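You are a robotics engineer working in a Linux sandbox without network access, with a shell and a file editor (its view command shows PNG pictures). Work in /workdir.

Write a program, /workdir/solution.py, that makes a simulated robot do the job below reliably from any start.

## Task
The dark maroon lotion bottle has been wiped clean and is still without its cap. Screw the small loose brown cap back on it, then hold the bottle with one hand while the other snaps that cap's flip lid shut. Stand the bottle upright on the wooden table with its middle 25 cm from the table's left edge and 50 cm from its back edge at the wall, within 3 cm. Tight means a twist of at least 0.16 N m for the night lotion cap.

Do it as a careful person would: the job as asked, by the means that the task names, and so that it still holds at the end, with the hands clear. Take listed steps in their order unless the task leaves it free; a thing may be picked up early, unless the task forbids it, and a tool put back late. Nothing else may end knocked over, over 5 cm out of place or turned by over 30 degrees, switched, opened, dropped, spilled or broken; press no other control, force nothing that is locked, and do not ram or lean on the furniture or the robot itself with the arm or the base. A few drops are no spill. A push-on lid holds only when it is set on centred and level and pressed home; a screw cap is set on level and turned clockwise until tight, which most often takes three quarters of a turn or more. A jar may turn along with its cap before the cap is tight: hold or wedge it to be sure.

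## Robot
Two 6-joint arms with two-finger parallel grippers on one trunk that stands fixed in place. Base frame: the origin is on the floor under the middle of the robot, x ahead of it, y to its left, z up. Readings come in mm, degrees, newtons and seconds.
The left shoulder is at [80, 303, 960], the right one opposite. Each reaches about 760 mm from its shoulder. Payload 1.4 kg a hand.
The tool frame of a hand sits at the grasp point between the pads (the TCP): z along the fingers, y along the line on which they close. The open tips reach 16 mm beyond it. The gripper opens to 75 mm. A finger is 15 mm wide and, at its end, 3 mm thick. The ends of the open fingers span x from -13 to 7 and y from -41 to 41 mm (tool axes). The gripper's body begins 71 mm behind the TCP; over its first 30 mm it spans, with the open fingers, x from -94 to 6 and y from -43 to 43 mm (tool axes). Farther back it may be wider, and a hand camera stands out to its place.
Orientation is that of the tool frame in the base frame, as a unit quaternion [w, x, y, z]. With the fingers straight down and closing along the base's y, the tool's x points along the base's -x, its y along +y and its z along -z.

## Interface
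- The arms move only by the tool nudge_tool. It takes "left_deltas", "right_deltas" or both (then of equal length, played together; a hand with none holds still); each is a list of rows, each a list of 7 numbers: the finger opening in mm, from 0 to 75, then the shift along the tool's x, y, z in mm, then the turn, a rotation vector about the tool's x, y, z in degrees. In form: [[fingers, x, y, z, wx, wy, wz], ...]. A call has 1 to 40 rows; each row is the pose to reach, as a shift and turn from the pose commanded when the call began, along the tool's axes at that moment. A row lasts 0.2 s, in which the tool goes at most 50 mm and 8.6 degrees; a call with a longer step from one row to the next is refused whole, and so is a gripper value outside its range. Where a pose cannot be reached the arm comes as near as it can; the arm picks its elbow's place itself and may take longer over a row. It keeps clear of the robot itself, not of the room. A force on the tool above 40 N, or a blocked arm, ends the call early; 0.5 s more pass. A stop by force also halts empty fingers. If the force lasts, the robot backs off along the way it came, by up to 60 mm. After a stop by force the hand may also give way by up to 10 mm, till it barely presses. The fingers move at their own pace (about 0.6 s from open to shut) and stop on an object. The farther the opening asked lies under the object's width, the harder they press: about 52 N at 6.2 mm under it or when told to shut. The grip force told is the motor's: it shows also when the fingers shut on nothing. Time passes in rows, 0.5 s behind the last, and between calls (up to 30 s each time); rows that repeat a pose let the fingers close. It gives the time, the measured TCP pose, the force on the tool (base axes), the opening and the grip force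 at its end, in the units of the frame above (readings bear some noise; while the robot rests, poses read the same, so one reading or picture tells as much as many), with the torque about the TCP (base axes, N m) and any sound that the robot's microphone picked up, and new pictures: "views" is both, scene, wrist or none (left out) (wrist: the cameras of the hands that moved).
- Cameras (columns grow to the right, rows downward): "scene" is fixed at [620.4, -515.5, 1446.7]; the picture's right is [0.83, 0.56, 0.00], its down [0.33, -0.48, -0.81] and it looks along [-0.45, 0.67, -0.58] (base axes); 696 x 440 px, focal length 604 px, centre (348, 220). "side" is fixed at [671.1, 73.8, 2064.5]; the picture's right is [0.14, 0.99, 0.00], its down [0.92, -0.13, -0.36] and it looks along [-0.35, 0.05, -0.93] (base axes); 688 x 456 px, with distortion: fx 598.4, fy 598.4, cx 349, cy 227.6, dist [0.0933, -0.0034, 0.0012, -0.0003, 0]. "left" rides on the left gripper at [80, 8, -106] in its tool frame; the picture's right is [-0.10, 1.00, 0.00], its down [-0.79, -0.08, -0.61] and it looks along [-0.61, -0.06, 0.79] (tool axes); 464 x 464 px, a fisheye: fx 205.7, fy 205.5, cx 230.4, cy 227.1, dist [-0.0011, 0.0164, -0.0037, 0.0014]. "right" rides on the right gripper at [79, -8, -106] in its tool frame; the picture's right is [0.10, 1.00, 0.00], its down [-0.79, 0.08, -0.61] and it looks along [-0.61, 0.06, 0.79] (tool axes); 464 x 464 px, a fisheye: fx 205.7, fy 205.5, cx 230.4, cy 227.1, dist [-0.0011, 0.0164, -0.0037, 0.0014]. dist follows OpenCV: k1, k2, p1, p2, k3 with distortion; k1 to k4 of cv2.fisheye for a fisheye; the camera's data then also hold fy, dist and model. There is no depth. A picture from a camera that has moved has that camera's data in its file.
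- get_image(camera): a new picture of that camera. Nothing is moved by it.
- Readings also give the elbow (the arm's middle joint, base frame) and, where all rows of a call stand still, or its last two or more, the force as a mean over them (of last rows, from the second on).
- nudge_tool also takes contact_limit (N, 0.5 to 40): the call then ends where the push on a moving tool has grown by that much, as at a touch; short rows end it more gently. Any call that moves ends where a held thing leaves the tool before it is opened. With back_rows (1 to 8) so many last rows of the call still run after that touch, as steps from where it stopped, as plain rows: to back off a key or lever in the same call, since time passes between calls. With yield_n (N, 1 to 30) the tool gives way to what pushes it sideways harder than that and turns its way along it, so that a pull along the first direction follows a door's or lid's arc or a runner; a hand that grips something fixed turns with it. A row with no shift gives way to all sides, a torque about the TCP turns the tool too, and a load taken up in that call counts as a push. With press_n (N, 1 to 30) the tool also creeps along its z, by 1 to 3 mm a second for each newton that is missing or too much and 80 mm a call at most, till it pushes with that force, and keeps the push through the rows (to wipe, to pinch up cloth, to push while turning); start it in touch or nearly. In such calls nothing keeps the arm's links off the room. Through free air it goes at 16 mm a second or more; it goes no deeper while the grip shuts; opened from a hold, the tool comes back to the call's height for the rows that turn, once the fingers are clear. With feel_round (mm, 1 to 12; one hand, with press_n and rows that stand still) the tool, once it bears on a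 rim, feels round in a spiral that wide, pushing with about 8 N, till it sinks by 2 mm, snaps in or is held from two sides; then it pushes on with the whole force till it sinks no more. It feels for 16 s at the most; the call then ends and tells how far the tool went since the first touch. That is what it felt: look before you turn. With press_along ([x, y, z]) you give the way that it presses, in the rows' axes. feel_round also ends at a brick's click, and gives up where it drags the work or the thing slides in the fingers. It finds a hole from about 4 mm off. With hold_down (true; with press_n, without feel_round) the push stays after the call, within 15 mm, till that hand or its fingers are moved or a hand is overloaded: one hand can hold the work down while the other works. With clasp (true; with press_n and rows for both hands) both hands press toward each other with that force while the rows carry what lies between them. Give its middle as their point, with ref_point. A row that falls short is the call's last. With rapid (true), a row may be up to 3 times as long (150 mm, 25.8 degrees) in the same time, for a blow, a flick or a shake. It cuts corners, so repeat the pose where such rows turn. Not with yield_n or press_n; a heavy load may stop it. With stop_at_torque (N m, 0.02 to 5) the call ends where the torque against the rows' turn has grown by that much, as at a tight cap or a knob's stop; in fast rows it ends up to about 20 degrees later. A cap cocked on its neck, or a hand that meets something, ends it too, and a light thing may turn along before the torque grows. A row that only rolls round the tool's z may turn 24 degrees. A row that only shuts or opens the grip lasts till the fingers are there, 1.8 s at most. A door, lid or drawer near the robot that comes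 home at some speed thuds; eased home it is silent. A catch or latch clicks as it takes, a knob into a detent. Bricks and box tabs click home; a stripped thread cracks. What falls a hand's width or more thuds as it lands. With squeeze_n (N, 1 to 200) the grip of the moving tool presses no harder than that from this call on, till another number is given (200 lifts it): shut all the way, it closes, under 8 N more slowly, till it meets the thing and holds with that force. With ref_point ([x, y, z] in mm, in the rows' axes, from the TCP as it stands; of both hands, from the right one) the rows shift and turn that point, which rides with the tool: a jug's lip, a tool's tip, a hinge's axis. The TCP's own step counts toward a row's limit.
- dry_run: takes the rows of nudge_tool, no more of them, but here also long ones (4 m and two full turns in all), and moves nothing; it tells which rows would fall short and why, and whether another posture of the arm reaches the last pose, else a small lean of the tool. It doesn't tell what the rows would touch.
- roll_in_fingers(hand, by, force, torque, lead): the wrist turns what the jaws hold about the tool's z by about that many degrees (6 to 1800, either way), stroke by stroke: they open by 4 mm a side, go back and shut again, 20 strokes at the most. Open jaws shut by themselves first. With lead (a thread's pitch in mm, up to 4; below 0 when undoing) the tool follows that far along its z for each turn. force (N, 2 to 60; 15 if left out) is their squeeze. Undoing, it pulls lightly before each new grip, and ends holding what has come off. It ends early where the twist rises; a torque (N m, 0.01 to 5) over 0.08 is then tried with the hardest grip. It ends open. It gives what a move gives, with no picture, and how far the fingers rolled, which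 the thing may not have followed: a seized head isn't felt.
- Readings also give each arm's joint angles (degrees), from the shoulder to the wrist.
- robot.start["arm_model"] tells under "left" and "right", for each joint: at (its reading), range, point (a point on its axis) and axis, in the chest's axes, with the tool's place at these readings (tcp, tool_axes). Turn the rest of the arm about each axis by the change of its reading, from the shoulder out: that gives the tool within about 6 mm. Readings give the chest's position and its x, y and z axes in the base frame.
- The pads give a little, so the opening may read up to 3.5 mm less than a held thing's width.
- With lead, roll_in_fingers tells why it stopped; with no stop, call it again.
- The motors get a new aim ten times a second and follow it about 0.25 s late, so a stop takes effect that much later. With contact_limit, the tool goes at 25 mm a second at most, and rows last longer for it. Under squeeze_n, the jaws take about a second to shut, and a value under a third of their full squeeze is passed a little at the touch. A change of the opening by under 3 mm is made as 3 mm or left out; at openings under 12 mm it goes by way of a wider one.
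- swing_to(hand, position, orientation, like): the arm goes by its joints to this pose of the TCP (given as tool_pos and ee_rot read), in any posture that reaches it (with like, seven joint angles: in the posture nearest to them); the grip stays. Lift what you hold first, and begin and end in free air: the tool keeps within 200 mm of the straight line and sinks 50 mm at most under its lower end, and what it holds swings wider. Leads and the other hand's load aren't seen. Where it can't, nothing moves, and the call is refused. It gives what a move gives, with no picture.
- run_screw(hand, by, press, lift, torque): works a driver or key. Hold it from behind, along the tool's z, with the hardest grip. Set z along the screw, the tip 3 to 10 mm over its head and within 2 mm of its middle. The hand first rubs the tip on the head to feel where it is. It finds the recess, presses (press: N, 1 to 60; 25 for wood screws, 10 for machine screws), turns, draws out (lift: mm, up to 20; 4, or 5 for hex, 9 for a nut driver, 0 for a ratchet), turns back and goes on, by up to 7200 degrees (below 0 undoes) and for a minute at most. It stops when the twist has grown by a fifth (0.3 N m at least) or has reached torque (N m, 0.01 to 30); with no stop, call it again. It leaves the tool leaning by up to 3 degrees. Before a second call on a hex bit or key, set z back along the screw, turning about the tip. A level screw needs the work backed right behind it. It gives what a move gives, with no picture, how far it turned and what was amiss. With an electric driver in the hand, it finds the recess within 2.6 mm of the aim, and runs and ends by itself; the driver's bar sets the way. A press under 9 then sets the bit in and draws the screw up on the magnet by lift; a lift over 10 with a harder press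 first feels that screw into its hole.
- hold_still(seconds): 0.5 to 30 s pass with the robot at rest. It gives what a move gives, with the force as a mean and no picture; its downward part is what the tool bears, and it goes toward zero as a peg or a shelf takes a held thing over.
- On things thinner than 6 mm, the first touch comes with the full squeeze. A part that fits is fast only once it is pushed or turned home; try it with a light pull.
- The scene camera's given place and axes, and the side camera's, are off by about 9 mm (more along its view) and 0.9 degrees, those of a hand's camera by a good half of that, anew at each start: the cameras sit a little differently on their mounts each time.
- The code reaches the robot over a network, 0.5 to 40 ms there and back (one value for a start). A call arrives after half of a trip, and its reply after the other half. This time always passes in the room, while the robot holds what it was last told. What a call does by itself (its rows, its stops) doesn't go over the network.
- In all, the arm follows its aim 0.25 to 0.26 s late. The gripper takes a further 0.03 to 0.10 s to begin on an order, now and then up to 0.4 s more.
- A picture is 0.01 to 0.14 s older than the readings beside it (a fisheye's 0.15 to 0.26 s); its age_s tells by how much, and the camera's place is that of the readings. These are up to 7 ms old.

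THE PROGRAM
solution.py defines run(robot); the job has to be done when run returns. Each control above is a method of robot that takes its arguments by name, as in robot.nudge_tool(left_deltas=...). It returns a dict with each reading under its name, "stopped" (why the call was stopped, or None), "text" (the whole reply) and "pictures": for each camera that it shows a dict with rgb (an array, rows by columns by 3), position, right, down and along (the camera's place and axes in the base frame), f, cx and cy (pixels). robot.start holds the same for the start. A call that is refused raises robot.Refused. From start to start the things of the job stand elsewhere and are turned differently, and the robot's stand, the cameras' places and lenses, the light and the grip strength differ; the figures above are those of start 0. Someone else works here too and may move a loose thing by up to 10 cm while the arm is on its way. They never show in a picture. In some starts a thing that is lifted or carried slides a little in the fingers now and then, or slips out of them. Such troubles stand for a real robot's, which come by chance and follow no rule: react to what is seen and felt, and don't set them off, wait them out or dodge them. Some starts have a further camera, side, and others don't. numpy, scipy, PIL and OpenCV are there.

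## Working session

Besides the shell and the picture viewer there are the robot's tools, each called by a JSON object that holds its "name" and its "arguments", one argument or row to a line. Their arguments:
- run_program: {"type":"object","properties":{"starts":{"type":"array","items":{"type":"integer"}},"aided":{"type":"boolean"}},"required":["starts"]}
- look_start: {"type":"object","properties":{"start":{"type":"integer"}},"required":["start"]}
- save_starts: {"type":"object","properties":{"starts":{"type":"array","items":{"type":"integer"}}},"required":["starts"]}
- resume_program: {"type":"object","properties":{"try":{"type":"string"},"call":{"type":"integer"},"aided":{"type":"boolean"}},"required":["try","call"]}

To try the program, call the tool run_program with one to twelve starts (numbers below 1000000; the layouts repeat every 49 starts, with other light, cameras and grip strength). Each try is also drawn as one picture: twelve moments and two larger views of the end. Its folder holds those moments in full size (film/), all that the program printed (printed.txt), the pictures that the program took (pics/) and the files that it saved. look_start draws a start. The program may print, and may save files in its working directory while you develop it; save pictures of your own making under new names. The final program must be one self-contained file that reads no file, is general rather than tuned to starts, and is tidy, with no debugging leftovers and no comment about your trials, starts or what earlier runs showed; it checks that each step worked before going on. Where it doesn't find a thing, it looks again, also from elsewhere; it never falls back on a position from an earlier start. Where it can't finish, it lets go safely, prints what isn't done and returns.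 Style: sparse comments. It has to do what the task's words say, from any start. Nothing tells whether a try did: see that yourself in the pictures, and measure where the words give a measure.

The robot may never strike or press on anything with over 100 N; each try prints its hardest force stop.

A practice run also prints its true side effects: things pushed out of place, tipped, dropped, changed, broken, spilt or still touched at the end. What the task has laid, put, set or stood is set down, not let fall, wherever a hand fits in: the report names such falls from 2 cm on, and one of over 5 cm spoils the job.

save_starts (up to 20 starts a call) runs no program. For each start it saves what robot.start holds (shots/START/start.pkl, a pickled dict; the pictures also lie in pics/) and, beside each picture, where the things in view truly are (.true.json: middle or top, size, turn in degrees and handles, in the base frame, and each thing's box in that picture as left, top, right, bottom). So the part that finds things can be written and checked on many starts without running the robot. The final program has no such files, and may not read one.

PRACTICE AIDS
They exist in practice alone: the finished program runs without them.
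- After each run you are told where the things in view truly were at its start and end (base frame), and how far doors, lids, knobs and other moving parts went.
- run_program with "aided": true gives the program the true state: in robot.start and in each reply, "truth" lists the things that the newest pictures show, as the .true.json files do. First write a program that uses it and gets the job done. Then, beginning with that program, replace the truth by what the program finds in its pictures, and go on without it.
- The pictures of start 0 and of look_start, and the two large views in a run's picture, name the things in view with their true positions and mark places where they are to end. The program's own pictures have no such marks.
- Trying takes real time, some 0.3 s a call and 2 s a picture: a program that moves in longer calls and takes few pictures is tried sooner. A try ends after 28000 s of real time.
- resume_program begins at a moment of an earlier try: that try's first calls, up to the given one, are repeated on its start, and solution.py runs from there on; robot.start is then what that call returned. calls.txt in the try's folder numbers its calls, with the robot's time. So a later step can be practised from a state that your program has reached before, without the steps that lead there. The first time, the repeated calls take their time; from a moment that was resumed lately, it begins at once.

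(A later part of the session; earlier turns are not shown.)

```bash
cd /workdir && ls && wc -l src/*.py && cat runs/025_start114/log.txt | head -120
```

```text
__pycache__
an2.pkl
an2.py
an3.py
bak
base0.py
bld.sh
cam.py
dv.sh
e1.py
e2.py
e3.py
ed.py
herr.py
kin.py
lib.py
map.npz
mk.sh
mkmap.py
mont.py
p1.py
p1a.py
p1b.py
p1c.py
p2.py
p3.py
p4.py
p5.py
ph.py
pics
reg.py
replay.txt
rp.py
runs
shots
sm.py
solution.py
src
start0
summ.py
t1.py
t10.py
t11.py
t12.py
t13.py
t14.py
t15.py
t16.py
t17.py
t18.py
t19.py
t2.py
t20.py
t21.py
t22.py
t23.py
t24.py
t25.py
t3.py
t4.py
t5.py
t6.py
t7.py
t8.py
t9.py
t_arm.py
tips.py
v
  108 src/a_geom.py
  208 src/b_arm.py
  105 src/c_rig.py
  102 src/d_view.py
   81 src/dev.py
  125 src/e_map.py
  124 src/g_fit.py
  120 src/h_eyes.py
  118 src/i_things.py
   97 src/j_room.py
  133 src/k_plan.py
  241 src/l_hands.py
  331 src/m_job.py
   13 src/z_run.py
 1906 total
[30 44] map le 0.88 ri 0.87 sc 0.95 si 1.00 le 0.84 le 0.74 le 0.90 ri 0.81 ri 0.78 ri 0.91 [4, 4]
[30 44]    search bottle 1.56
[30 44]    spot bottle 1.56 (418.2 22.0 750.0 y75 t0.0) T(417 26 750 y77 t0)
[30 44]    search cap 1.79
[30 44]    spot cap 1.79 (402.7 146.8 750.0 y0 t0.0) T(400 151 750 y0 t0)
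[30 44] goal [596.3  96.4 750. ] [600. 100. 750.]
[30 44] work (395.0 100.0 750.0 y-24 t0.0)
[30 44] screw_cap
[30 44] ready_cap
[30 44] withdraw
[30 44] take left cap az0 p90 w29
[33 59]    spot= cap 1.63 (402.0 146.6 750.0 y-0 t0.0) T(400 151 750 y0 t0)
[33 59]    spot= bottle 1.63 (417.9 21.9 750.0 y77 t0.0) T(417 26 750 y77 t0)
[36 61]    spot= cap 1.59 (401.8 146.7 750.0 y-0 t0.0) T(400 151 750 y0 t0)
[39 64]    spot= cap 1.49 (401.9 146.6 750.0 y-1 t0.0) T(400 151 750 y0 t0)
[43 68]    inspect [ 0.4  0.4 -1.5  0.   0.   0.8] g 29.70 (401.5 147.3 751.5 y-1 t0.1) T(400 152 750 y0 t1)
[43 68]    grip 29.70 vs plan [-0.   0.4 -1.7  0.1  0.2  1. ]
[43 68] bring left (450.0 230.0 750.0 y-30 t0.0)
[49 73]    inspect [ 0.2 -0.1 -0.1 -0.   0.   0.1] g 29.70 (449.7 231.5 769.5 y-30 t0.1) T(448 235 768 y-29 t1)
[51 75] let_go
[56 80]    spot= cap 1.54 (447.7 231.4 750.0 y-29 t0.0) T(445 235 750 y-29 t0)
[57 84] hold_bottle
[57 84] take left bottle az-180 p75 w34
[60 91]    spot= bottle 1.47 (419.0 21.9 750.0 y77 t0.0) T(417 26 750 y77 t0)
[63 94]    spot= bottle 1.47 (419.0 21.8 750.0 y78 t0.0) T(417 26 750 y77 t0)
[66 97]    spot= bottle 1.48 (418.9 22.0 750.0 y79 t0.0) T(417 26 750 y77 t0)
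[70 101]    inspect [ 0.1 -0.1 -0.2  0.4  0.   0.3] g 34.60 (419.5 21.8 750.2 y78 t0.4) T(417 26 750 y77 t0)
[70 101]    grip 34.60 vs plan [ 0.7 -0.1 -0.5  0.4 -0.1 -0.5]
[70 101] bring left (395.0 100.0 750.0 y156 t0.0)
[76 108]    inspect [-0.1  0.   0.1  0.1 -0.1  0.1] g 34.60 (393.5 101.4 769.3 y156 t0.2) T(392 104 769 y154 t0)
[78 110] let_go
[83 116]    spot= bottle 1.45 (394.4 101.1 750.0 y154 t0.0) T(393 105 750 y155 t0)
[84 119] take right bottle az-180 p21u w34
[88 128]    spot= bottle 1.41 (394.3 100.2 750.0 y154 t0.0) T(393 105 750 y155 t0)
[91 131]    spot= bottle 1.30 (393.4 100.6 750.0 y154 t0.0) T(393 105 750 y155 t0)
[94 134]    spot= bottle 1.39 (393.4 100.3 750.0 y153 t0.0) T(393 105 750 y155 t0)
[98 138]    inspect [ 0.1 -0.6 -1.   0.3 -0.7  0.2] g 34.60 (392.5 96.6 751.0 y153 t0.7) T(391 101 750 y154 t0)
[98 138]    grip 34.60 vs plan [-0.8 -0.5 -6.7  0.8 -0.8  0.6]
[98 138] let_go
[103 144]    spot= bottle 1.44 (392.9 97.0 751.0 y154 t0.7) T(391 101 750 y155 t0)
[103 144] take right bottle az-180 p21u w34
[106 147]    spot= bottle 1.42 (391.8 96.9 751.0 y154 t0.0) T(391 101 750 y155 t0)
[109 150]    spot= bottle 1.30 (390.8 97.3 751.0 y153 t0.0) T(391 101 750 y155 t0)
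[112 153]    spot= bottle 1.41 (390.4 97.4 751.0 y153 t0.0) T(391 101 750 y155 t0)
[112 153] FAILURE in close_in : the right hand cannot reach its aim
[112 153] recover
[112 153] withdraw
[112 153] withdraw
[114 162] screw_cap
[114 162] ready_cap
[114 162] hold_bottle
[114 162] take right bottle az-180 p21u w34
[114 162] FAILURE in go : the right hand cannot reach its aim
[114 162] recover
[114 162] withdraw
[114 162] withdraw
[114 162] screw_cap
[114 162] ready_cap
[114 162] hold_bottle
[114 162] take right bottle az-180 p21u w34
[114 162] FAILURE in go : the right hand cannot reach its aim
[114 162] recover
[114 162] withdraw
[114 162] withdraw
[114 162] screw_cap
[114 162] ready_cap
[114 162] hold_bottle
[114 162] take right bottle az-180 p21u w34
[114 162] FAILURE in go : the right hand cannot reach its aim
[114 162] recover
[114 162] withdraw
[114 162] withdraw
[114 162] screw_cap
[114 162] ready_cap
[114 162] hold_bottle
[114 162] take right bottle az-180 p21u w34
[114 162] FAILURE in go : the right hand cannot reach its aim
[114 162] recover
[114 162] withdraw
[114 162] withdraw
[114 162] screw_cap
[114 162] ready_cap
[114 162] hold_bottle
[114 162] take right bottle az-180 p21u w34
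[114 162] FAILURE in go : the right hand cannot reach its aim
[114 162] withdraw
[114 162] withdraw
```

```bash
cd /workdir && cat src/m_job.py
```

```text
# ---------------------------------------------------------------- the job

SEAT_AZIMUTH, LAST_AZIMUTH = 55, -125
SUNK, RISING, TIGHT = -3.5, .14, .45
REGRIP_RISE, ABOVE_LID = 5.5, 46
LID_ANGLES = LID_OPEN, 10, 40, 70, 125, 150
LID_SWEEP = [(46, 36), (0, 35), (-6, 27)]


class Job(Hands):
    """The right hand holds the bottle from the side, and the left works on it from above."""

    def __init__(self, robot):
        super().__init__(robot)
        self.work = self.holder = None
        self.cap_on, self.turn, self.twists, self.friction = False, 0, [], .06

    def choose_work_place(self):
        """The bottle's pose that leaves both arms most room, and the space that the holding arm takes there."""
        def room_to_move(pose):
            hold = pose @ HOLD_GRASPS[0].pose
            aims = [(self.left, upright(pose[:3, 3] + 170 * UP, azimuth) @ SCREW_GRASP.pose) for azimuth in (-55, -15)]
            aims += [(self.right, hold), (self.right, raised(hold, HOLD_GRASPS[0].hover))]
            postures = [arm.solve(aim) for arm, aim in aims]
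            if any(q is None for q in postures):
                return -99
            body = self.right.balls(postures[2], 75)
            return min(*[arm.slack(q) for (arm, _), q in zip(aims, postures)],
                       (self.room.gaps(body[:, :3]) - body[:, 3]).min() - 10, self.room.margin(pose[:3, 3]) - 40)

        self.work = max((upright((x, y, TABLE), yaw) for x in range(375, 420, 10) for y in range(40, 101, 10)
                         for yaw in (-28, -24, -20, -16)), key=room_to_move)
        hold = self.right.solve(self.work @ HOLD_GRASPS[0].pose)
        if hold is None:
            raise Failure('there is no place where both hands can work')
        self.holder = np.vstack([self.right.bulk(hold, 45), BOTTLE.balls(self.work)])

    def way_to_neck(self, start, held):
        """Poses of the left hand from the cap's place up to beside the neck."""
        beside = upright(self.work[:3, 3] + (NECK_TOP + 25) * UP + 100 * heading(60), SEAT_AZIMUTH)
        turn = wrap(SEAT_AZIMUTH - azimuth_of(start[:3, 0]) - 90) + 90
        halfway = upright((start[:3, 3] + beside[:3, 3]) / 2, SEAT_AZIMUTH - turn / 2)
        return [pose @ held for pose in (raised(start, 15), raised(start, 60), raised(halfway, 50), beside)]

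    def handy(self, pose):
        """Whether the left hand can take the cap from here while the right holds the bottle."""
        return (np.linalg.norm(pose[:3, 3] - self.work[:3, 3]) > 110
                and self.planner.can_stand(self.left, SCREW_GRASP, pose, self.holder)
                and self.planner.free(CAP.balls(pose) + (0, 0, 0, 10), self.holder)
                and self.planner.path(self.left, through(self.way_to_neck(pose, SCREW_GRASP.pose), 30, 12), 35, self.holder))

    def spots(self, thing, points, turns, cost):
        """Places on bare wood, clear of the other thing."""
        others = [other.place for other in self.things if other is not thing and other.pose is not None]
        points = [point for point in np.insert(np.array(points, float), 2, TABLE, axis=1)
                  if self.room.margin(point) > 45 and all(np.linalg.norm(point - other) > 95 for other in others)]
        return [Place(upright(point, thing.yaw + turn), cost + 3 * k + abs(turn) / 10)
                for k, point in enumerate(points) for turn in turns]

    def move_either(self, thing, grasps, places):
        return self.planner.leniently(self.move, thing, [self.left, self.right], grasps, places)

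    def nearer(self, thing):
        """Places from which both hands can take the thing, for when it cannot go to its end at once."""
        points = [(400, 0), (400, 70), (400, -70), (340, 0), (470, 30), (470, -60), (470, 140), (330, 110), (340, -110)]
        turn = wrap(-thing.yaw, thing.symmetry)
        places = self.spots(thing, points, [0, turn / 2, turn], 100)
        return [Place(pose, cost + abs(wrap(azimuth_of(pose[:3, 0]), thing.symmetry)) / 4) for pose, cost in places]

    def ready_cap(self):
        for _ in range(4):
            if self.handy(self.cap.pose):
                return
            self.withdraw(self.right)
            points = [(450, 230), (430, 260), (470, 200), (470, 260), (400, 280), (490, 170), (440, 300), (400, 240)]
            places = self.spots(self.cap, points, wrap(np.arange(-90, 61, 30) - self.cap.yaw), 0)
            places = [place for place in places if self.handy(place.pose)] + self.nearer(self.cap)
            if not (self.move_either(self.cap, CAP_GRASPS, places) or self.move_bottle_off()):
                break
        raise Failure('the cap cannot be taken where it stands')

    def move_bottle_off(self):
        if np.linalg.norm(self.bottle.place - self.cap.place) > 190:
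            return False
        points = [self.bottle.place[:2] + 110 * heading(azimuth)[:2] for azimuth in range(0, 360, 45)]
        points.sort(key=lambda point: np.linalg.norm(point - (430, -30)) - np.linalg.norm(point - self.cap.place[:2]))
        return self.move_either(self.bottle, BOTTLE_GRASPS, self.spots(self.bottle, points, (0, 30, -30), 0))

    def holding(self):
        """Whether the right hand has the bottle standing at the work place, at the height that the left one clears."""
        return (self.holds(self.right) and any(self.loads[self.right].grasp is grasp for grasp in HOLD_GRASPS)
                and np.linalg.norm(self.bottle.place - self.work[:3, 3]) < 15
                and abs(self.right.pose()[2, 3] - TABLE - HOLD_GRASPS[0].pose[2, 3]) < 5)

    def hold_bottle(self):
        ends = [Place(self.work @ upright((0, 0, 0), turn), 0) for turn in (0, 180)]
        for _ in range(6):
            if self.holding():
                return
            if self.right in self.loads:
                self.let_go(self.right)
            step = difference(self.bottle.pose, self.work)
            if np.linalg.norm(step[:2]) < 10 and abs(wrap(step[5], 180)) < 5:
                self.take(self.right, self.bottle, HOLD_GRASPS[int(abs(step[5]) > 90)])
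            elif not self.move(self.bottle, [self.right], HOLD_GRASPS, ends, keep=True):
                self.park(self.right)
                if not self.move_either(self.bottle, BOTTLE_GRASPS + NECK_GRASPS, ends + self.nearer(self.bottle)):
                    break
        raise Failure('the bottle cannot be taken where it stands')

    def cap_pose(self):
        return self.left.pose() @ inverse(self.loads[self.left].held)

    def over_neck(self, height, azimuth=SEAT_AZIMUTH):
        """The left hand's pose that has the cap level, with its foot this far above the neck's rim."""
        return upright(self.bottle.place + (NECK_TOP + height) * UP, azimuth) @ self.loads[self.left].held

    def cap_height(self):
        return self.cap_pose()[2, 3] - self.bottle.place[2] - NECK_TOP

    def sight_neck(self):
        """Find the bottle as the left hand sees it past the cap."""
        view = self.look(self.left)
        view.hide(CAP.at(self.cap_pose()))
        pose, score = self.bottle.match([view], self.bottle.pose, [3, 3, .3, .2, .2, 1.5])
        if score < .8:
            raise Failure('the neck of the bottle is not in sight')
        self.bottle.pose = upright(carry(pose, NECK_TOP * UP) - NECK_TOP * UP, azimuth_of(pose[:3, 0]))

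    def centre_cap(self):
        """Bring the cap just above the neck; returns the aim that has it there."""
        left = self.left
        self.inspect(left)
        self.rig.line(left, self.over_neck(24), pace=20)
        self.sight_neck()
        self.inspect(left)
        aim = self.over_neck(4)
        for tries_left in range(4, -1, -1):
            self.rig.line(left, aim, pace=6)
            self.sight_neck()
            miss = difference(self.over_neck(4), left.pose())
            if np.linalg.norm(miss[:2]) < .8 or not tries_left:
                return aim
            aim = displaced(aim, miss)
            self.rig.line(left, raised(aim, 12), pace=12)

    def seat_cap(self):
        """Set the cap on the neck and start it on the thread."""
        left = self.left
        self.take(left, self.cap, SCREW_GRASP)
        self.rig.line(left, *self.way_to_neck(self.cap.pose, self.loads[left].held), pace=20)
        self.look(left)
        for _ in range(3):
            self.rig.line(left, raised(self.centre_cap(), -16), pace=3)
            self.turn, self.twists = 0, []
            jammed = self.stroke(12, SEAT_AZIMUTH - 50)
            self.inspect(left)
            if self.cap_height() < SUNK and not jammed:
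                self.friction = np.median(self.twists)
                self.things.remove(self.cap)
                self.cap_on, self.bottle.solid, self.bottle.colour = True, CAPPED_BOTTLE, maroon_or_brown
                return
            self.rig.line(left, self.over_neck(self.cap_height() - 2), pace=10)
            self.rig.line(left, self.over_neck(24), pace=6)
        raise Failure('the cap does not go on the neck')

    def twist(self):
        """The torque against the turning, beyond the wrist's friction."""
        return abs(self.left.torque[2]) - self.friction

    def stroke(self, press, end=LAST_AZIMUTH):
        """Turn the hand clockwise to this azimuth; returns the angle at which the cap held against it, if it did."""
        start = azimuth_of(self.cap_pose()[:3, 0])
        span = wrap(azimuth_of(self.left.pose()[:3, 1]) - 90 - end - 90) + 90
        angle, strain, depth = 0, 0, self.cap_height()
        while angle < span:
            step = 2 if self.twist() > RISING or angle < 4 else 6
            angle, self.turn = angle + step, self.turn + step
            q = self.left.solve(self.over_neck(depth - press, start - angle), -3)
            if q is None:
                break
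            self.rig.follow(self.left, [q])
            self.twists.append(abs(self.left.torque[2]))
            strain += step * (self.twist() > .7 * TIGHT)
            if self.twist() > TIGHT or strain > 8:
                return angle
        return None

    def release_cap(self):
        left = self.left
        self.cap.pose = upright([*self.bottle.place[:2], TABLE + CAP_SEAT + 1], azimuth_of(self.cap_pose()[:3, 0]))
        del self.loads[left]
        self.rig.jaws(left, 60)
        self.rig.line(left, raised(left.pose(), ABOVE_LID + 3), pace=12)

    def sight_cap(self):
        """Find the cap on the neck, with its lid at whatever angle it has."""
        view, cap, found = self.look(self.left), self.cap, []
        view.free = view.unmasked
        pose, score = cap.match([view], cap.pose, [2, 2, 0, 0, 0, 2.5])
        if score < 1:
            for cap.solid in map(cap_solid, LID_ANGLES):
                for turn in 0, -15, 15:
                    pose, score = cap.match([view], turned(cap.pose, cap.place, turn * UP), [6, 6, 0, 0, 0, 5])
                    found.append((score * cap.covered([view], pose), score, pose, cap.solid))
            _, score, pose, cap.solid = max(found, key=lambda item: item[0])
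        if score < .8:
            raise Failure('the cap is not seen on the neck')
        cap.pose = pose

    def above_cap(self, azimuth):
        """Bring the left hand over the cap, turned as near to the azimuth as the lid allows; returns that grasp."""
        left = self.left
        grasp = cap_grasp(180 * (abs(wrap(self.cap.yaw - azimuth)) > 90), 90)
        grasp = grasp._replace(pose=raised(grasp.pose, REGRIP_RISE))
        above = raised(self.cap.pose @ grasp.pose, ABOVE_LID)
        if np.linalg.norm(left.pose()[:3, 3] - above[:3, 3]) > 20:
            self.go(left, above, 60, checked=False)
        else:
            now, wanted = [wrap(azimuth_of(pose[:3, 1]) - 55) for pose in (left.pose(), above)]
            angles = np.linspace(now - wanted, 0, 2 + int(abs(now - wanted) / 7))
            self.rig.line(left, *[turned(above, self.cap.place, angle * UP) for angle in angles[1:]])
        self.sight_cap()
        if np.abs(difference(self.cap.pose @ grasp.pose, above)[3:]).max() > 20:
            raise Failure('the cap has turned')
        return grasp

    def regrip(self):
        left = self.left
        grasp = self.above_cap(SEAT_AZIMUTH - 70)
        self.come_down(left, self.cap.pose @ grasp.pose, 0, 8)
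        self.sight_cap()
        if abs(self.rig.jaws(left, 0) - CAP_WIDTH) > 2:
            raise Failure('the fingers did not close well on the cap')
        self.loads[left] = Load(self.cap, grasp.pose, grasp, None)
        self.bottle.pose = upright([*self.cap.place[:2], self.bottle.place[2]], self.bottle.yaw)

    def screw_cap(self):
        if not self.cap_on:
            self.ready_cap()
        self.hold_bottle()
        if not self.cap_on:
            self.seat_cap()
        for _ in range(7):
            if self.left not in self.loads:
                self.regrip()
            fresh = self.loads[self.left].origin is None
            held_at = self.stroke(1 if fresh else 8)
            self.release_cap()
            if fresh and held_at and held_at < 20:
                return
        raise Failure('the cap does not come tight')

    def shut_lid(self):
        """Tip the lid over with the shut fingers, and press on it till it clicks."""
        left = self.left
        self.hold_bottle()
        toward = self.above_cap((SEAT_AZIMUTH + LAST_AZIMUTH) / 2).pose[0, 0] < 0
        hinge = self.cap.pose[:3, 0]

        def tip(radius, height):
            return hand_pose(self.cap.place + (radius + 1.5 * (1 if toward else -1)) * hinge + (height + 16) * UP,
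                             self.cap.yaw + (0 if toward else 180), 90)

        self.rig.line(left, tip(*LID_SWEEP[0]), pace=10)
        self.rig.jaws(left, 0)
        clicks = self.rig.clicks
        self.rig.line(left, *[tip(*point) for point in LID_SWEEP], pace=5)
        for height in range(15, -12, -5):
            if self.rig.clicks > clicks:
                break
            self.rig.line(left, tip(LID_SWEEP[-1][0], height), pace=5)
        self.rig.line(left, tip(LID_SWEEP[-1][0], 45), pace=10)
        if self.rig.clicks == clicks:
            raise Failure('the lid did not snap shut')

    def carry_to_goal(self):
        self.park(self.left)
        for allowed in 8, 10, 12, 15, 15:
            if self.right in self.loads:
                self.let_go(self.right)
                self.park(self.right)
            if np.linalg.norm(self.bottle.place - self.goal) < allowed:
                return
            ends = [Place(upright(self.goal, self.bottle.yaw + turn), abs(turn) / 5) for turn in range(-120, 121, 15)]
            if not self.move_either(self.bottle, BOTTLE_GRASPS, ends + self.nearer(self.bottle)):
                break
        raise Failure('the bottle cannot be brought to its place')

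    def put_cap_back(self):
        left = self.left
        _, held, _, origin = self.loads[left]
        self.rig.line(left, self.over_neck(24), pace=6)
        self.rig.line(left, *self.way_to_neck(origin, held)[::-1], pace=20)

    def clear_hands(self, keep_hold):
        left = self.left
        with suppress(Failure):
            if self.holds(left) and self.loads[left].thing is self.cap:
                if self.cap_on:
                    self.release_cap()
                elif np.linalg.norm(self.cap_pose()[:2, 3] - self.bottle.place[:2]) < 60:
                    self.put_cap_back()
        for arm in left, self.right:
            if not (arm is self.right and keep_hold and self.holding()):
                with suppress(Failure):
                    self.withdraw(arm)

    def recover(self):
        """Get back to a known state: the hands out of the way, and each thing found."""
        self.clear_hands(keep_hold=True)
        for thing in self.things if self.planner else []:
            if thing.pose is None:
                try:
                    self.find(thing)
                except Failure:
                    self.withdraw(self.right)
                    self.find(thing)

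    def attempt(self, step):
        for tries in range(6):
            try:
                if tries:
                    self.recover()
                step()
                return True
            except Failure as trouble:
                print('Trouble:', trouble)
        return False
```

```bash
cd /workdir && cat src/a_geom.py src/b_arm.py src/c_rig.py
```

```text
"""Screw the loose cap on the maroon lotion bottle, snap its lid shut and stand the bottle in its place.

Lengths are in mm, angles in degrees, poses are 4x4 matrices.
"""
from collections import namedtuple
from contextlib import suppress
from copy import copy
from functools import lru_cache

import cv2
import numpy as np
from scipy import fft, linalg, ndimage, spatial
from scipy.spatial.transform import Rotation

RAD = np.pi / 180
UP = np.array([0., 0., 1.])
HANDS = ('left', 'right')


def unit(v):
    v = np.asarray(v, float)
    return v / np.linalg.norm(v, axis=-1, keepdims=True)


def wrap(angle, period=360):
    return (angle + period / 2) % period - period / 2


def heading(azimuth):
    return np.array([np.cos(azimuth * RAD), np.sin(azimuth * RAD), 0.])


def azimuth_of(v):
    return np.arctan2(v[1], v[0]) / RAD


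def rotation(vector):
    return cv2.Rodrigues(np.asarray(vector, float) * RAD)[0]


def rotation_vector(matrix):
    return Rotation.from_matrix(matrix[:3, :3]).as_rotvec() / RAD


def frame(position=(0, 0, 0), axes=np.eye(3)):
    pose = np.eye(4)
    pose[:3, :3], pose[:3, 3] = axes, position
    return pose


def frame_from_axes(position, axes):
    u, _, v = np.linalg.svd(np.array(axes, float).T)
    return frame(position, u @ v)


def inverse(pose):
    return frame(-pose[:3, :3].T @ pose[:3, 3], pose[:3, :3].T)


def carry(pose, points):
    return np.asarray(points, float) @ pose[:3, :3].T + pose[:3, 3]


def displaced(pose, step):
    return frame(pose[:3, 3] + step[:3], rotation(step[3:]) @ pose[:3, :3])


def difference(to, start):
    return np.r_[to[:3, 3] - start[:3, 3], rotation_vector(to[:3, :3] @ start[:3, :3].T)]


def shifted(pose, shift):
    return frame(pose[:3, 3] + shift, pose[:3, :3])


def raised(pose, height):
    return shifted(pose, height * UP)


def turned(pose, point, vector):
    return frame(point, rotation(vector)) @ shifted(pose, -np.asarray(point))


def upright(position, azimuth):
    return frame(position, rotation(azimuth * UP))


def hand_pose(position, azimuth, pitch, camera_up=False):
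    """The fingers point along the azimuth, pitch below level, and close on a level line."""
    z = heading(azimuth) * np.cos(pitch * RAD) - UP * np.sin(pitch * RAD)
    y = heading(azimuth + (-90 if camera_up else 90))
    return frame(position, np.column_stack([np.cross(y, z), y, z]))


def between(start, end, count):
    step = difference(end, start)
    return [displaced(start, step * k / count) for k in range(1, count + 1)]


def through(poses, pace=20, turn=6):
    """Poses at short steps along straight lines from each pose to the next."""
    steps = [difference(end, start) for start, end in zip(poses, poses[1:])]
    return [pose for start, end, step in zip(poses, poses[1:], steps)
            for pose in between(start, end, int(max(np.linalg.norm(step[:3]) / pace, np.linalg.norm(step[3:]) / turn)) + 1)]


class Failure(Exception):
    """A step did not work; the message tells what is wrong."""


# ---------------------------------------------------------------- arms

JOINTS = [0, 1, 3, 4, 5, 6]
FRICTION_LAG = np.array([.25, .75, .45, .3, .25, .35])
SAG = np.array([0, 1.1, 1.3, 5, 5, 5]) / 1000
# Spread of the six joints' angles, of the camera's mount and of the arm's stand (shifts, then turns).
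CONSTANT_ERROR = np.r_[[1.2, 1.8, 1.8, 2.5, 1.5, 1.5], [1.5, 1.5, 2, .4, .4, .4], [5, 5, 3, .2, .2, .5]]
SMOOTH_ERROR = np.r_[[.15, .3, .3, .4, .3, .3], [.7] * 3, [.1] * 3, [0] * 6]
CHANCE_ERROR = np.r_[[.15, .07, .07, .12, .15, .25], [.3] * 3, [.05] * 3, [0] * 6]


def box(xs, ys, zs):
    return np.array([(x, y, z) for x in xs for y in ys for z in zs], float)


def tube(start, end, radius, count=12):
    start, end = np.array(start, float), np.array(end, float)
    across = np.linalg.svd((end - start)[None])[2][1:]
    angles = np.arange(count) * 2 * np.pi / count
    ring = radius * np.column_stack([np.cos(angles), np.sin(angles)]) @ across
    return np.vstack([start + ring, end + ring])


def gripper_parts(opening):
    """Convex pieces of a hand in its tool frame: the fingers' ends and roots, racks, body, motor, camera."""
    end = np.array([(7, 0, 16), (7, 3, 16), (-4, 0, 16), (-4, 3, 16),
                    (6, 0, -17), (6, 12, -17), (-36, 0, -17), (-36, 4, -17)])
    root = np.vstack([end[4:], [(6, 27, -45), (6, 27, -62), (6, 0, -71), (-88, 0, -71), (-88, 6, -71)]])
    fingers = [(part + (0, opening / 2, 0)) * (1, side, 1) for part in (end, root) for side in (-1, 1)]
    rack = box((-30, 7), (-52, 52), (-76, -61))
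    return fingers + [rack, box((-94, 6), (-43, 43), (-101, -71)), tube((-44, 0, -101), (-44, 0, -200), 33),
                      box((62, 102), (-26, 26), (-128, -90))]


def filled(parts, pitch):
    """Points throughout convex pieces: their corners, and others about this far apart."""
    shares = np.linspace(0, 1, 7)[:, None, None, None]
    points = np.vstack([(part[:, None] * shares + part * (1 - shares)).reshape(-1, 3) for part in parts])
    return np.vstack([*parts, points[np.unique(np.round(points / pitch), axis=0, return_index=True)[1]]])


def balls(centres, radius):
    return np.column_stack([centres, np.full(len(centres), radius)])


@lru_cache(None)
def hand_points(opening):
    parts = gripper_parts(opening)
    return filled(parts[:-2] + parts[-1:], 22)


STAND = np.array([(-160., -425., 800.), (165., 425., 862.)])
STAND_FRONT = [box((90, STAND[1, 0] + 5), (y, y + 72), STAND[:, 2]) for y in range(-430, 420, 72)]


class Arm:
    """Kinematics of one arm, and a regression of where its hand truly is against its readings."""

    def __init__(self, name, model, chest):
        self.name = name
        self.at = np.array(model['at'])[JOINTS]
        self.range = np.array(model['range'])[JOINTS]
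        self.points = np.array(model['point'])[JOINTS] + chest
        self.axes = unit(np.array(model['axis'])[JOINTS])
        self.tool = frame_from_axes(np.array(model['tcp']) + chest, model['tool_axes'])
        p, a, z = self.points, self.axes, self.tool[:3, 2]
        wrist = p[5] + a[5] * ((p[4] - p[5]) @ a[5])
        self.wrist = carry(inverse(self.tool), wrist)
        self.base = np.r_[p[0, :2], p[1, 2]]
        self.links = np.linalg.norm([p[1] - self.base, p[2] - p[1], p[3] - p[2], wrist - p[3]], axis=1)
        normal = heading(azimuth_of(wrist - self.base) + 90)
        self.signs = np.sign([a[0, 2], *(a[1:4] @ normal), np.cross(a[4], z) @ normal, a[5] @ z])
        self.zero = self.at - self.signs * self.plain_angles(self.tool)
        self.samples, self.weights = [], None
        self.mount = self.command = self.read = self.q = self.grip = self.force = self.torque = None
        self.opening, self.anchored = 75., False

    def forward(self, q):
        """The tool's pose as it is read, and a point and the axis of each joint."""
        pose, points, axes = np.eye(4), [], []
        for point, axis, angle in zip(self.points, self.axes, q - self.at):
            points.append(carry(pose, point))
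            axes.append(pose[:3, :3] @ axis)
            turn = rotation(axis * angle)
            pose = pose @ frame(point - turn @ point, turn)
        return pose @ self.tool, np.array(points), np.array(axes)

    def plain_angles(self, pose):
        offset, upper, lower, drop = self.links
        wrist = carry(pose, self.wrist) - self.base
        bearing = np.arctan2(wrist[1], wrist[0])
        c, s, (x, y, z) = np.cos(bearing), np.sin(bearing), pose[:3, :3].T
        dip, lean = np.arctan2(z[2], z[0] * c + z[1] * s), z[1] * c - z[0] * s
        r = np.hypot(wrist[0], wrist[1]) - offset - drop * np.cos(dip)
        h = wrist[2] - drop * np.sin(dip)
        bend = (upper ** 2 + r * r + h * h - lower ** 2) / (2 * upper * np.hypot(r, h))
        if abs(bend) > 1:
            return None
        first = np.arctan2(h, r) + np.arccos(bend)
        second = np.arctan2(h - upper * np.sin(first), r - upper * np.cos(first))
        roll = np.arctan2(x[1] * c - x[0] * s, y[1] * c - y[0] * s)
        return np.array([bearing, -first, first - second, second - dip, np.arcsin(lean), roll]) / RAD

    def joints(self, pose):
        angles = self.plain_angles(pose)
        if angles is None:
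            return None
        middle = self.range.mean(1)
        return middle + wrap(self.signs * angles + self.zero - middle)

    def slack(self, q):
        """Degrees left to the nearest joint's end; the elbow ends where it is nearly straight."""
        return min((q - self.range[:, 0]).min(), (self.range[:, 1] - q).min(), (q[2] - self.zero[2] - 14) / 2)

    def sources(self, q):
        """The camera's pose as it is read, and how each source of error moves it."""
        pose, points, axes = self.forward(q)
        camera, tool = pose @ self.mount, pose[:3, :3].T
        pivots = np.vstack([points, [camera[:3, 3]] * 3, [self.base] * 3])
        turns = np.vstack([axes, tool, np.eye(3)])
        turns = np.hstack([np.cross(turns, camera[:3, 3] - pivots) * RAD, turns])
        shifts = np.hstack([np.vstack([tool, np.eye(3)]), np.zeros((6, 3))])
        return camera, np.vstack([turns[:6], shifts[:3], turns[6:9], shifts[3:], turns[9:]]).T

    @staticmethod
    def covariance(a, b):
        """Between the camera's errors at two lists of (joint angles, sources, ...)."""
        gap = np.array([s[0] for s in a])[:, None] - np.array([s[0] for s in b])
        near = np.exp(-((gap / [25, 25, 25, 25, 25, 60]) ** 2).sum(-1) / 2)[..., None]
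        variance = CONSTANT_ERROR ** 2 + near * SMOOTH_ERROR ** 2
        variance = variance + (np.abs(gap).max(-1, keepdims=True) < 1e-9) * CHANCE_ERROR ** 2
        left = np.array([s[1] for s in a])[:, None] * variance[:, :, None]
        full = left @ np.array([s[1].T for s in b])
        return full.transpose(0, 2, 1, 3).reshape(6 * len(a), 6 * len(b))

    def gram(self):
        return self.covariance(self.samples, self.samples) + linalg.block_diag(*[s[3] for s in self.samples])

    def learn(self, q, camera, doubt):
        """Take in where the hand's camera was found at these joint angles."""
        read, sources = self.sources(q)
        self.samples.append((q, sources, difference(camera, read), doubt))
        self.weights = np.linalg.solve(self.gram(), np.concatenate([s[2] for s in self.samples]))

    def camera(self, q):
        read, sources = self.sources(q)
        if not self.samples:
            return read
        return displaced(read, self.covariance([(q, sources)], self.samples) @ self.weights)

    def doubt(self, q):
        here = [(q, self.sources(q)[1])]
        doubt = self.covariance(here, here)
        if self.samples:
            shared = self.covariance(here, self.samples)
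            doubt = doubt - shared @ np.linalg.solve(self.gram(), shared.T)
        return doubt

    def pose(self, q=None):
        """Where the fingers truly are."""
        return self.camera(self.q if q is None else q) @ inverse(self.mount)

    def solve(self, target, margin=1):
        """Joint angles that truly bring the fingers to the target, or None."""
        q, aim = self.joints(target), target
        for _ in range(3):
            if q is None:
                return None
            aim = target @ inverse(self.pose(q)) @ aim
            q = self.joints(aim)
        return q if q is not None and self.slack(q) >= margin else None

    def parts(self, q, opening):
        """Convex pieces of the hand, then of the arm, in the room."""
        pose, (_, shoulder, elbow, knuckle, _, _) = self.pose(q), self.forward(q)[1]
        wrist = carry(pose, self.wrist)
        past = unit(wrist - knuckle) * 35
        links = [tube(knuckle - past, wrist + past, 55), tube(elbow, knuckle, 50), tube(shoulder, elbow, 50)]
        return [carry(pose, part) for part in gripper_parts(opening)] + links

    def balls(self, q, opening, girth=44):
        """The hand and the arm as centres and radii."""
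        pose, (_, shoulder, elbow, knuckle, _, _) = self.pose(q), self.forward(q)[1]
        motor, wrist = carry(pose, [(-44, 0, -110), self.wrist])
        links = np.vstack([np.linspace(wrist, knuckle, 3), np.linspace(knuckle, elbow, 7), np.linspace(elbow, shoulder, 5)])
        return np.vstack([balls(carry(pose, hand_points(5 * round(opening / 5))), 0),
                          balls(np.linspace(motor, wrist, 3), 33), balls(links, girth)])

    def bulk(self, q, opening):
        """The space that the other arm has to keep out of."""
        return self.balls(q, opening, 65) + (0, 0, 0, 5)

    def sag(self, q):
        """How far the joints give under the bottle's weight."""
        pose, points, axes = self.forward(q)
        return -SAG * np.cross(axes, pose[:3, 3] - points)[:, 2]

    def lowest(self, q):
        return carry(self.pose(q), hand_points(75))[:, 2].min()

    def lifted(self, q, height):
        """These joint angles with the shoulder raised till the whole hand is above the height."""
        q = q.copy()
        while self.lowest(q) < height and q[1] > self.range[1, 0] + 2:
            q[1] -= 1
        return q


# ---------------------------------------------------------------- moving

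ROW_SHIFT, ROW_TURN, ROWS = 40, 7.5, 40
TRAVEL_HEIGHT = 935


class Rig:
    """Sends motions to the robot and keeps the arms' state up to date."""

    def __init__(self, robot):
        self.robot = robot
        start = robot.start
        self.arms = {hand: Arm(hand, start['arm_model'][hand], np.array(start['chest position'])) for hand in HANDS}
        self.left, self.right = self.arms['left'], self.arms['right']
        self.reply, self.clicks = None, 0
        self.take(start)
        for hand, arm in self.arms.items():
            picture = start['pictures'].get(hand) or robot.get_image(camera=hand)['pictures'][hand]
            arm.command = arm.read
            arm.mount = inverse(arm.read) @ camera_pose(picture)

    def take(self, reply):
        self.reply = reply
        for hand, arm in self.arms.items():
            w, x, y, z = reply[hand + '_ee_rot']
            arm.read = frame(reply[hand + '_tool_pos'], Rotation.from_quat([x, y, z, w]).as_matrix())
            arm.q = np.array(reply[hand + '_joint angles'])[JOINTS]
            fine = arm.joints(arm.read)
            if fine is not None and np.abs(fine - arm.q).max() < .5:
                arm.q = fine
            arm.grip = reply[hand + '_grip_width']
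            arm.force = np.array(reply[hand + '_ft_force'])
            arm.torque = np.array(reply[hand + '_ft_torque'])
        return reply

    def call(self, control, **arguments):
        try:
            return self.take(getattr(self.robot, control)(**arguments))
        except self.robot.Refused as refusal:
            raise Failure('%s was refused: %s' % (control, refusal)) from None

    def other(self, arm):
        return self.right if arm is self.left else self.left

    def play(self, arm, poses, opening=None, **options):
        """Run through poses given as readings."""
        if opening is not None:
            arm.opening = float(opening)
        dense = through([arm.command, *poses], 48, 8.4)
        for first in range(0, len(dense), ROWS):
            part = dense[first:first + ROWS]
            steps = [inverse(arm.command) @ pose for pose in part]
            rows = [[arm.opening, *step[:3, 3].tolist(), *rotation_vector(step).tolist()] for step in steps]
            reply = self.call('nudge_tool', **{arm.name + '_deltas': rows}, **options)
            arm.command = part[-1]
            self.clicks += 'heard: click' in reply['text']
            if reply['stopped'] or 'out of reach' in reply['text']:
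                arm.command, arm.anchored = arm.read, False
                raise Failure('the %s arm was stopped: %s' % (arm.name, reply['stopped'] or 'out of reach'))

    def swing(self, arm, q):
        pose = arm.forward(q)[0]
        x, y, z, w = Rotation.from_matrix(pose[:3, :3]).as_quat().tolist()
        reply = self.call('swing_to', hand=arm.name, position=pose[:3, 3].tolist(), orientation=[w, x, y, z],
                          like=np.insert(q, 2, 0).tolist())
        arm.command, arm.anchored = (arm.read, False) if reply['stopped'] else (pose, True)

    def astray(self, arm):
        """Whether the robot's aim may differ from the one kept here; only a swing sets it outright."""
        q = arm.joints(arm.command)
        return not arm.anchored or q is None or (np.abs(q - arm.q) > 2 * FRICTION_LAG + .6).any()

    def follow(self, arm, path, laden=False, **options):
        """Run through joint angles, each joint led by what its friction holds it back."""
        poses, last, lead = [], arm.q, np.zeros(6)
        for q in path:
            lead = np.where(np.abs(q - last) > .03, np.sign(q - last), lead)
            poses.append(arm.forward(q + lead * FRICTION_LAG - laden * arm.sag(q))[0])
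            last = q
        self.play(arm, poses + poses[-1:], **options)

    def line(self, arm, *targets, pace=ROW_SHIFT, turn=ROW_TURN, **options):
        path = [arm.solve(pose, -3) for pose in through([arm.pose(), *targets], pace, turn)]
        if any(q is None for q in path):
            raise Failure('the %s hand cannot reach its aim' % arm.name)
        self.follow(arm, path, **options)

    def settle(self):
        self.call('hold_still', seconds=.5)

    def jaws(self, arm, opening):
        """Open or shut the fingers where the hand is, once no strain is left in the arm."""
        self.play(arm, [arm.read] * 2)
        self.play(arm, [arm.command] * 3, opening)
        return arm.grip

    def route(self, arm, goal, height=TRAVEL_HEIGHT):
        """Joint angles that go up, across above everything on the table, and down to the goal."""
        step = difference(arm.pose(goal), arm.pose())
        if np.linalg.norm(step[:3]) < 20 and np.linalg.norm(step[3:]) < 10:
            return [goal]
        count = int(max(np.linalg.norm(step[:3]) / ROW_SHIFT, np.abs(goal - arm.q).max() / ROW_TURN)) + 3
        return [arm.lifted(q, height) for q in np.linspace(arm.q, goal, count)] + [goal]
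```

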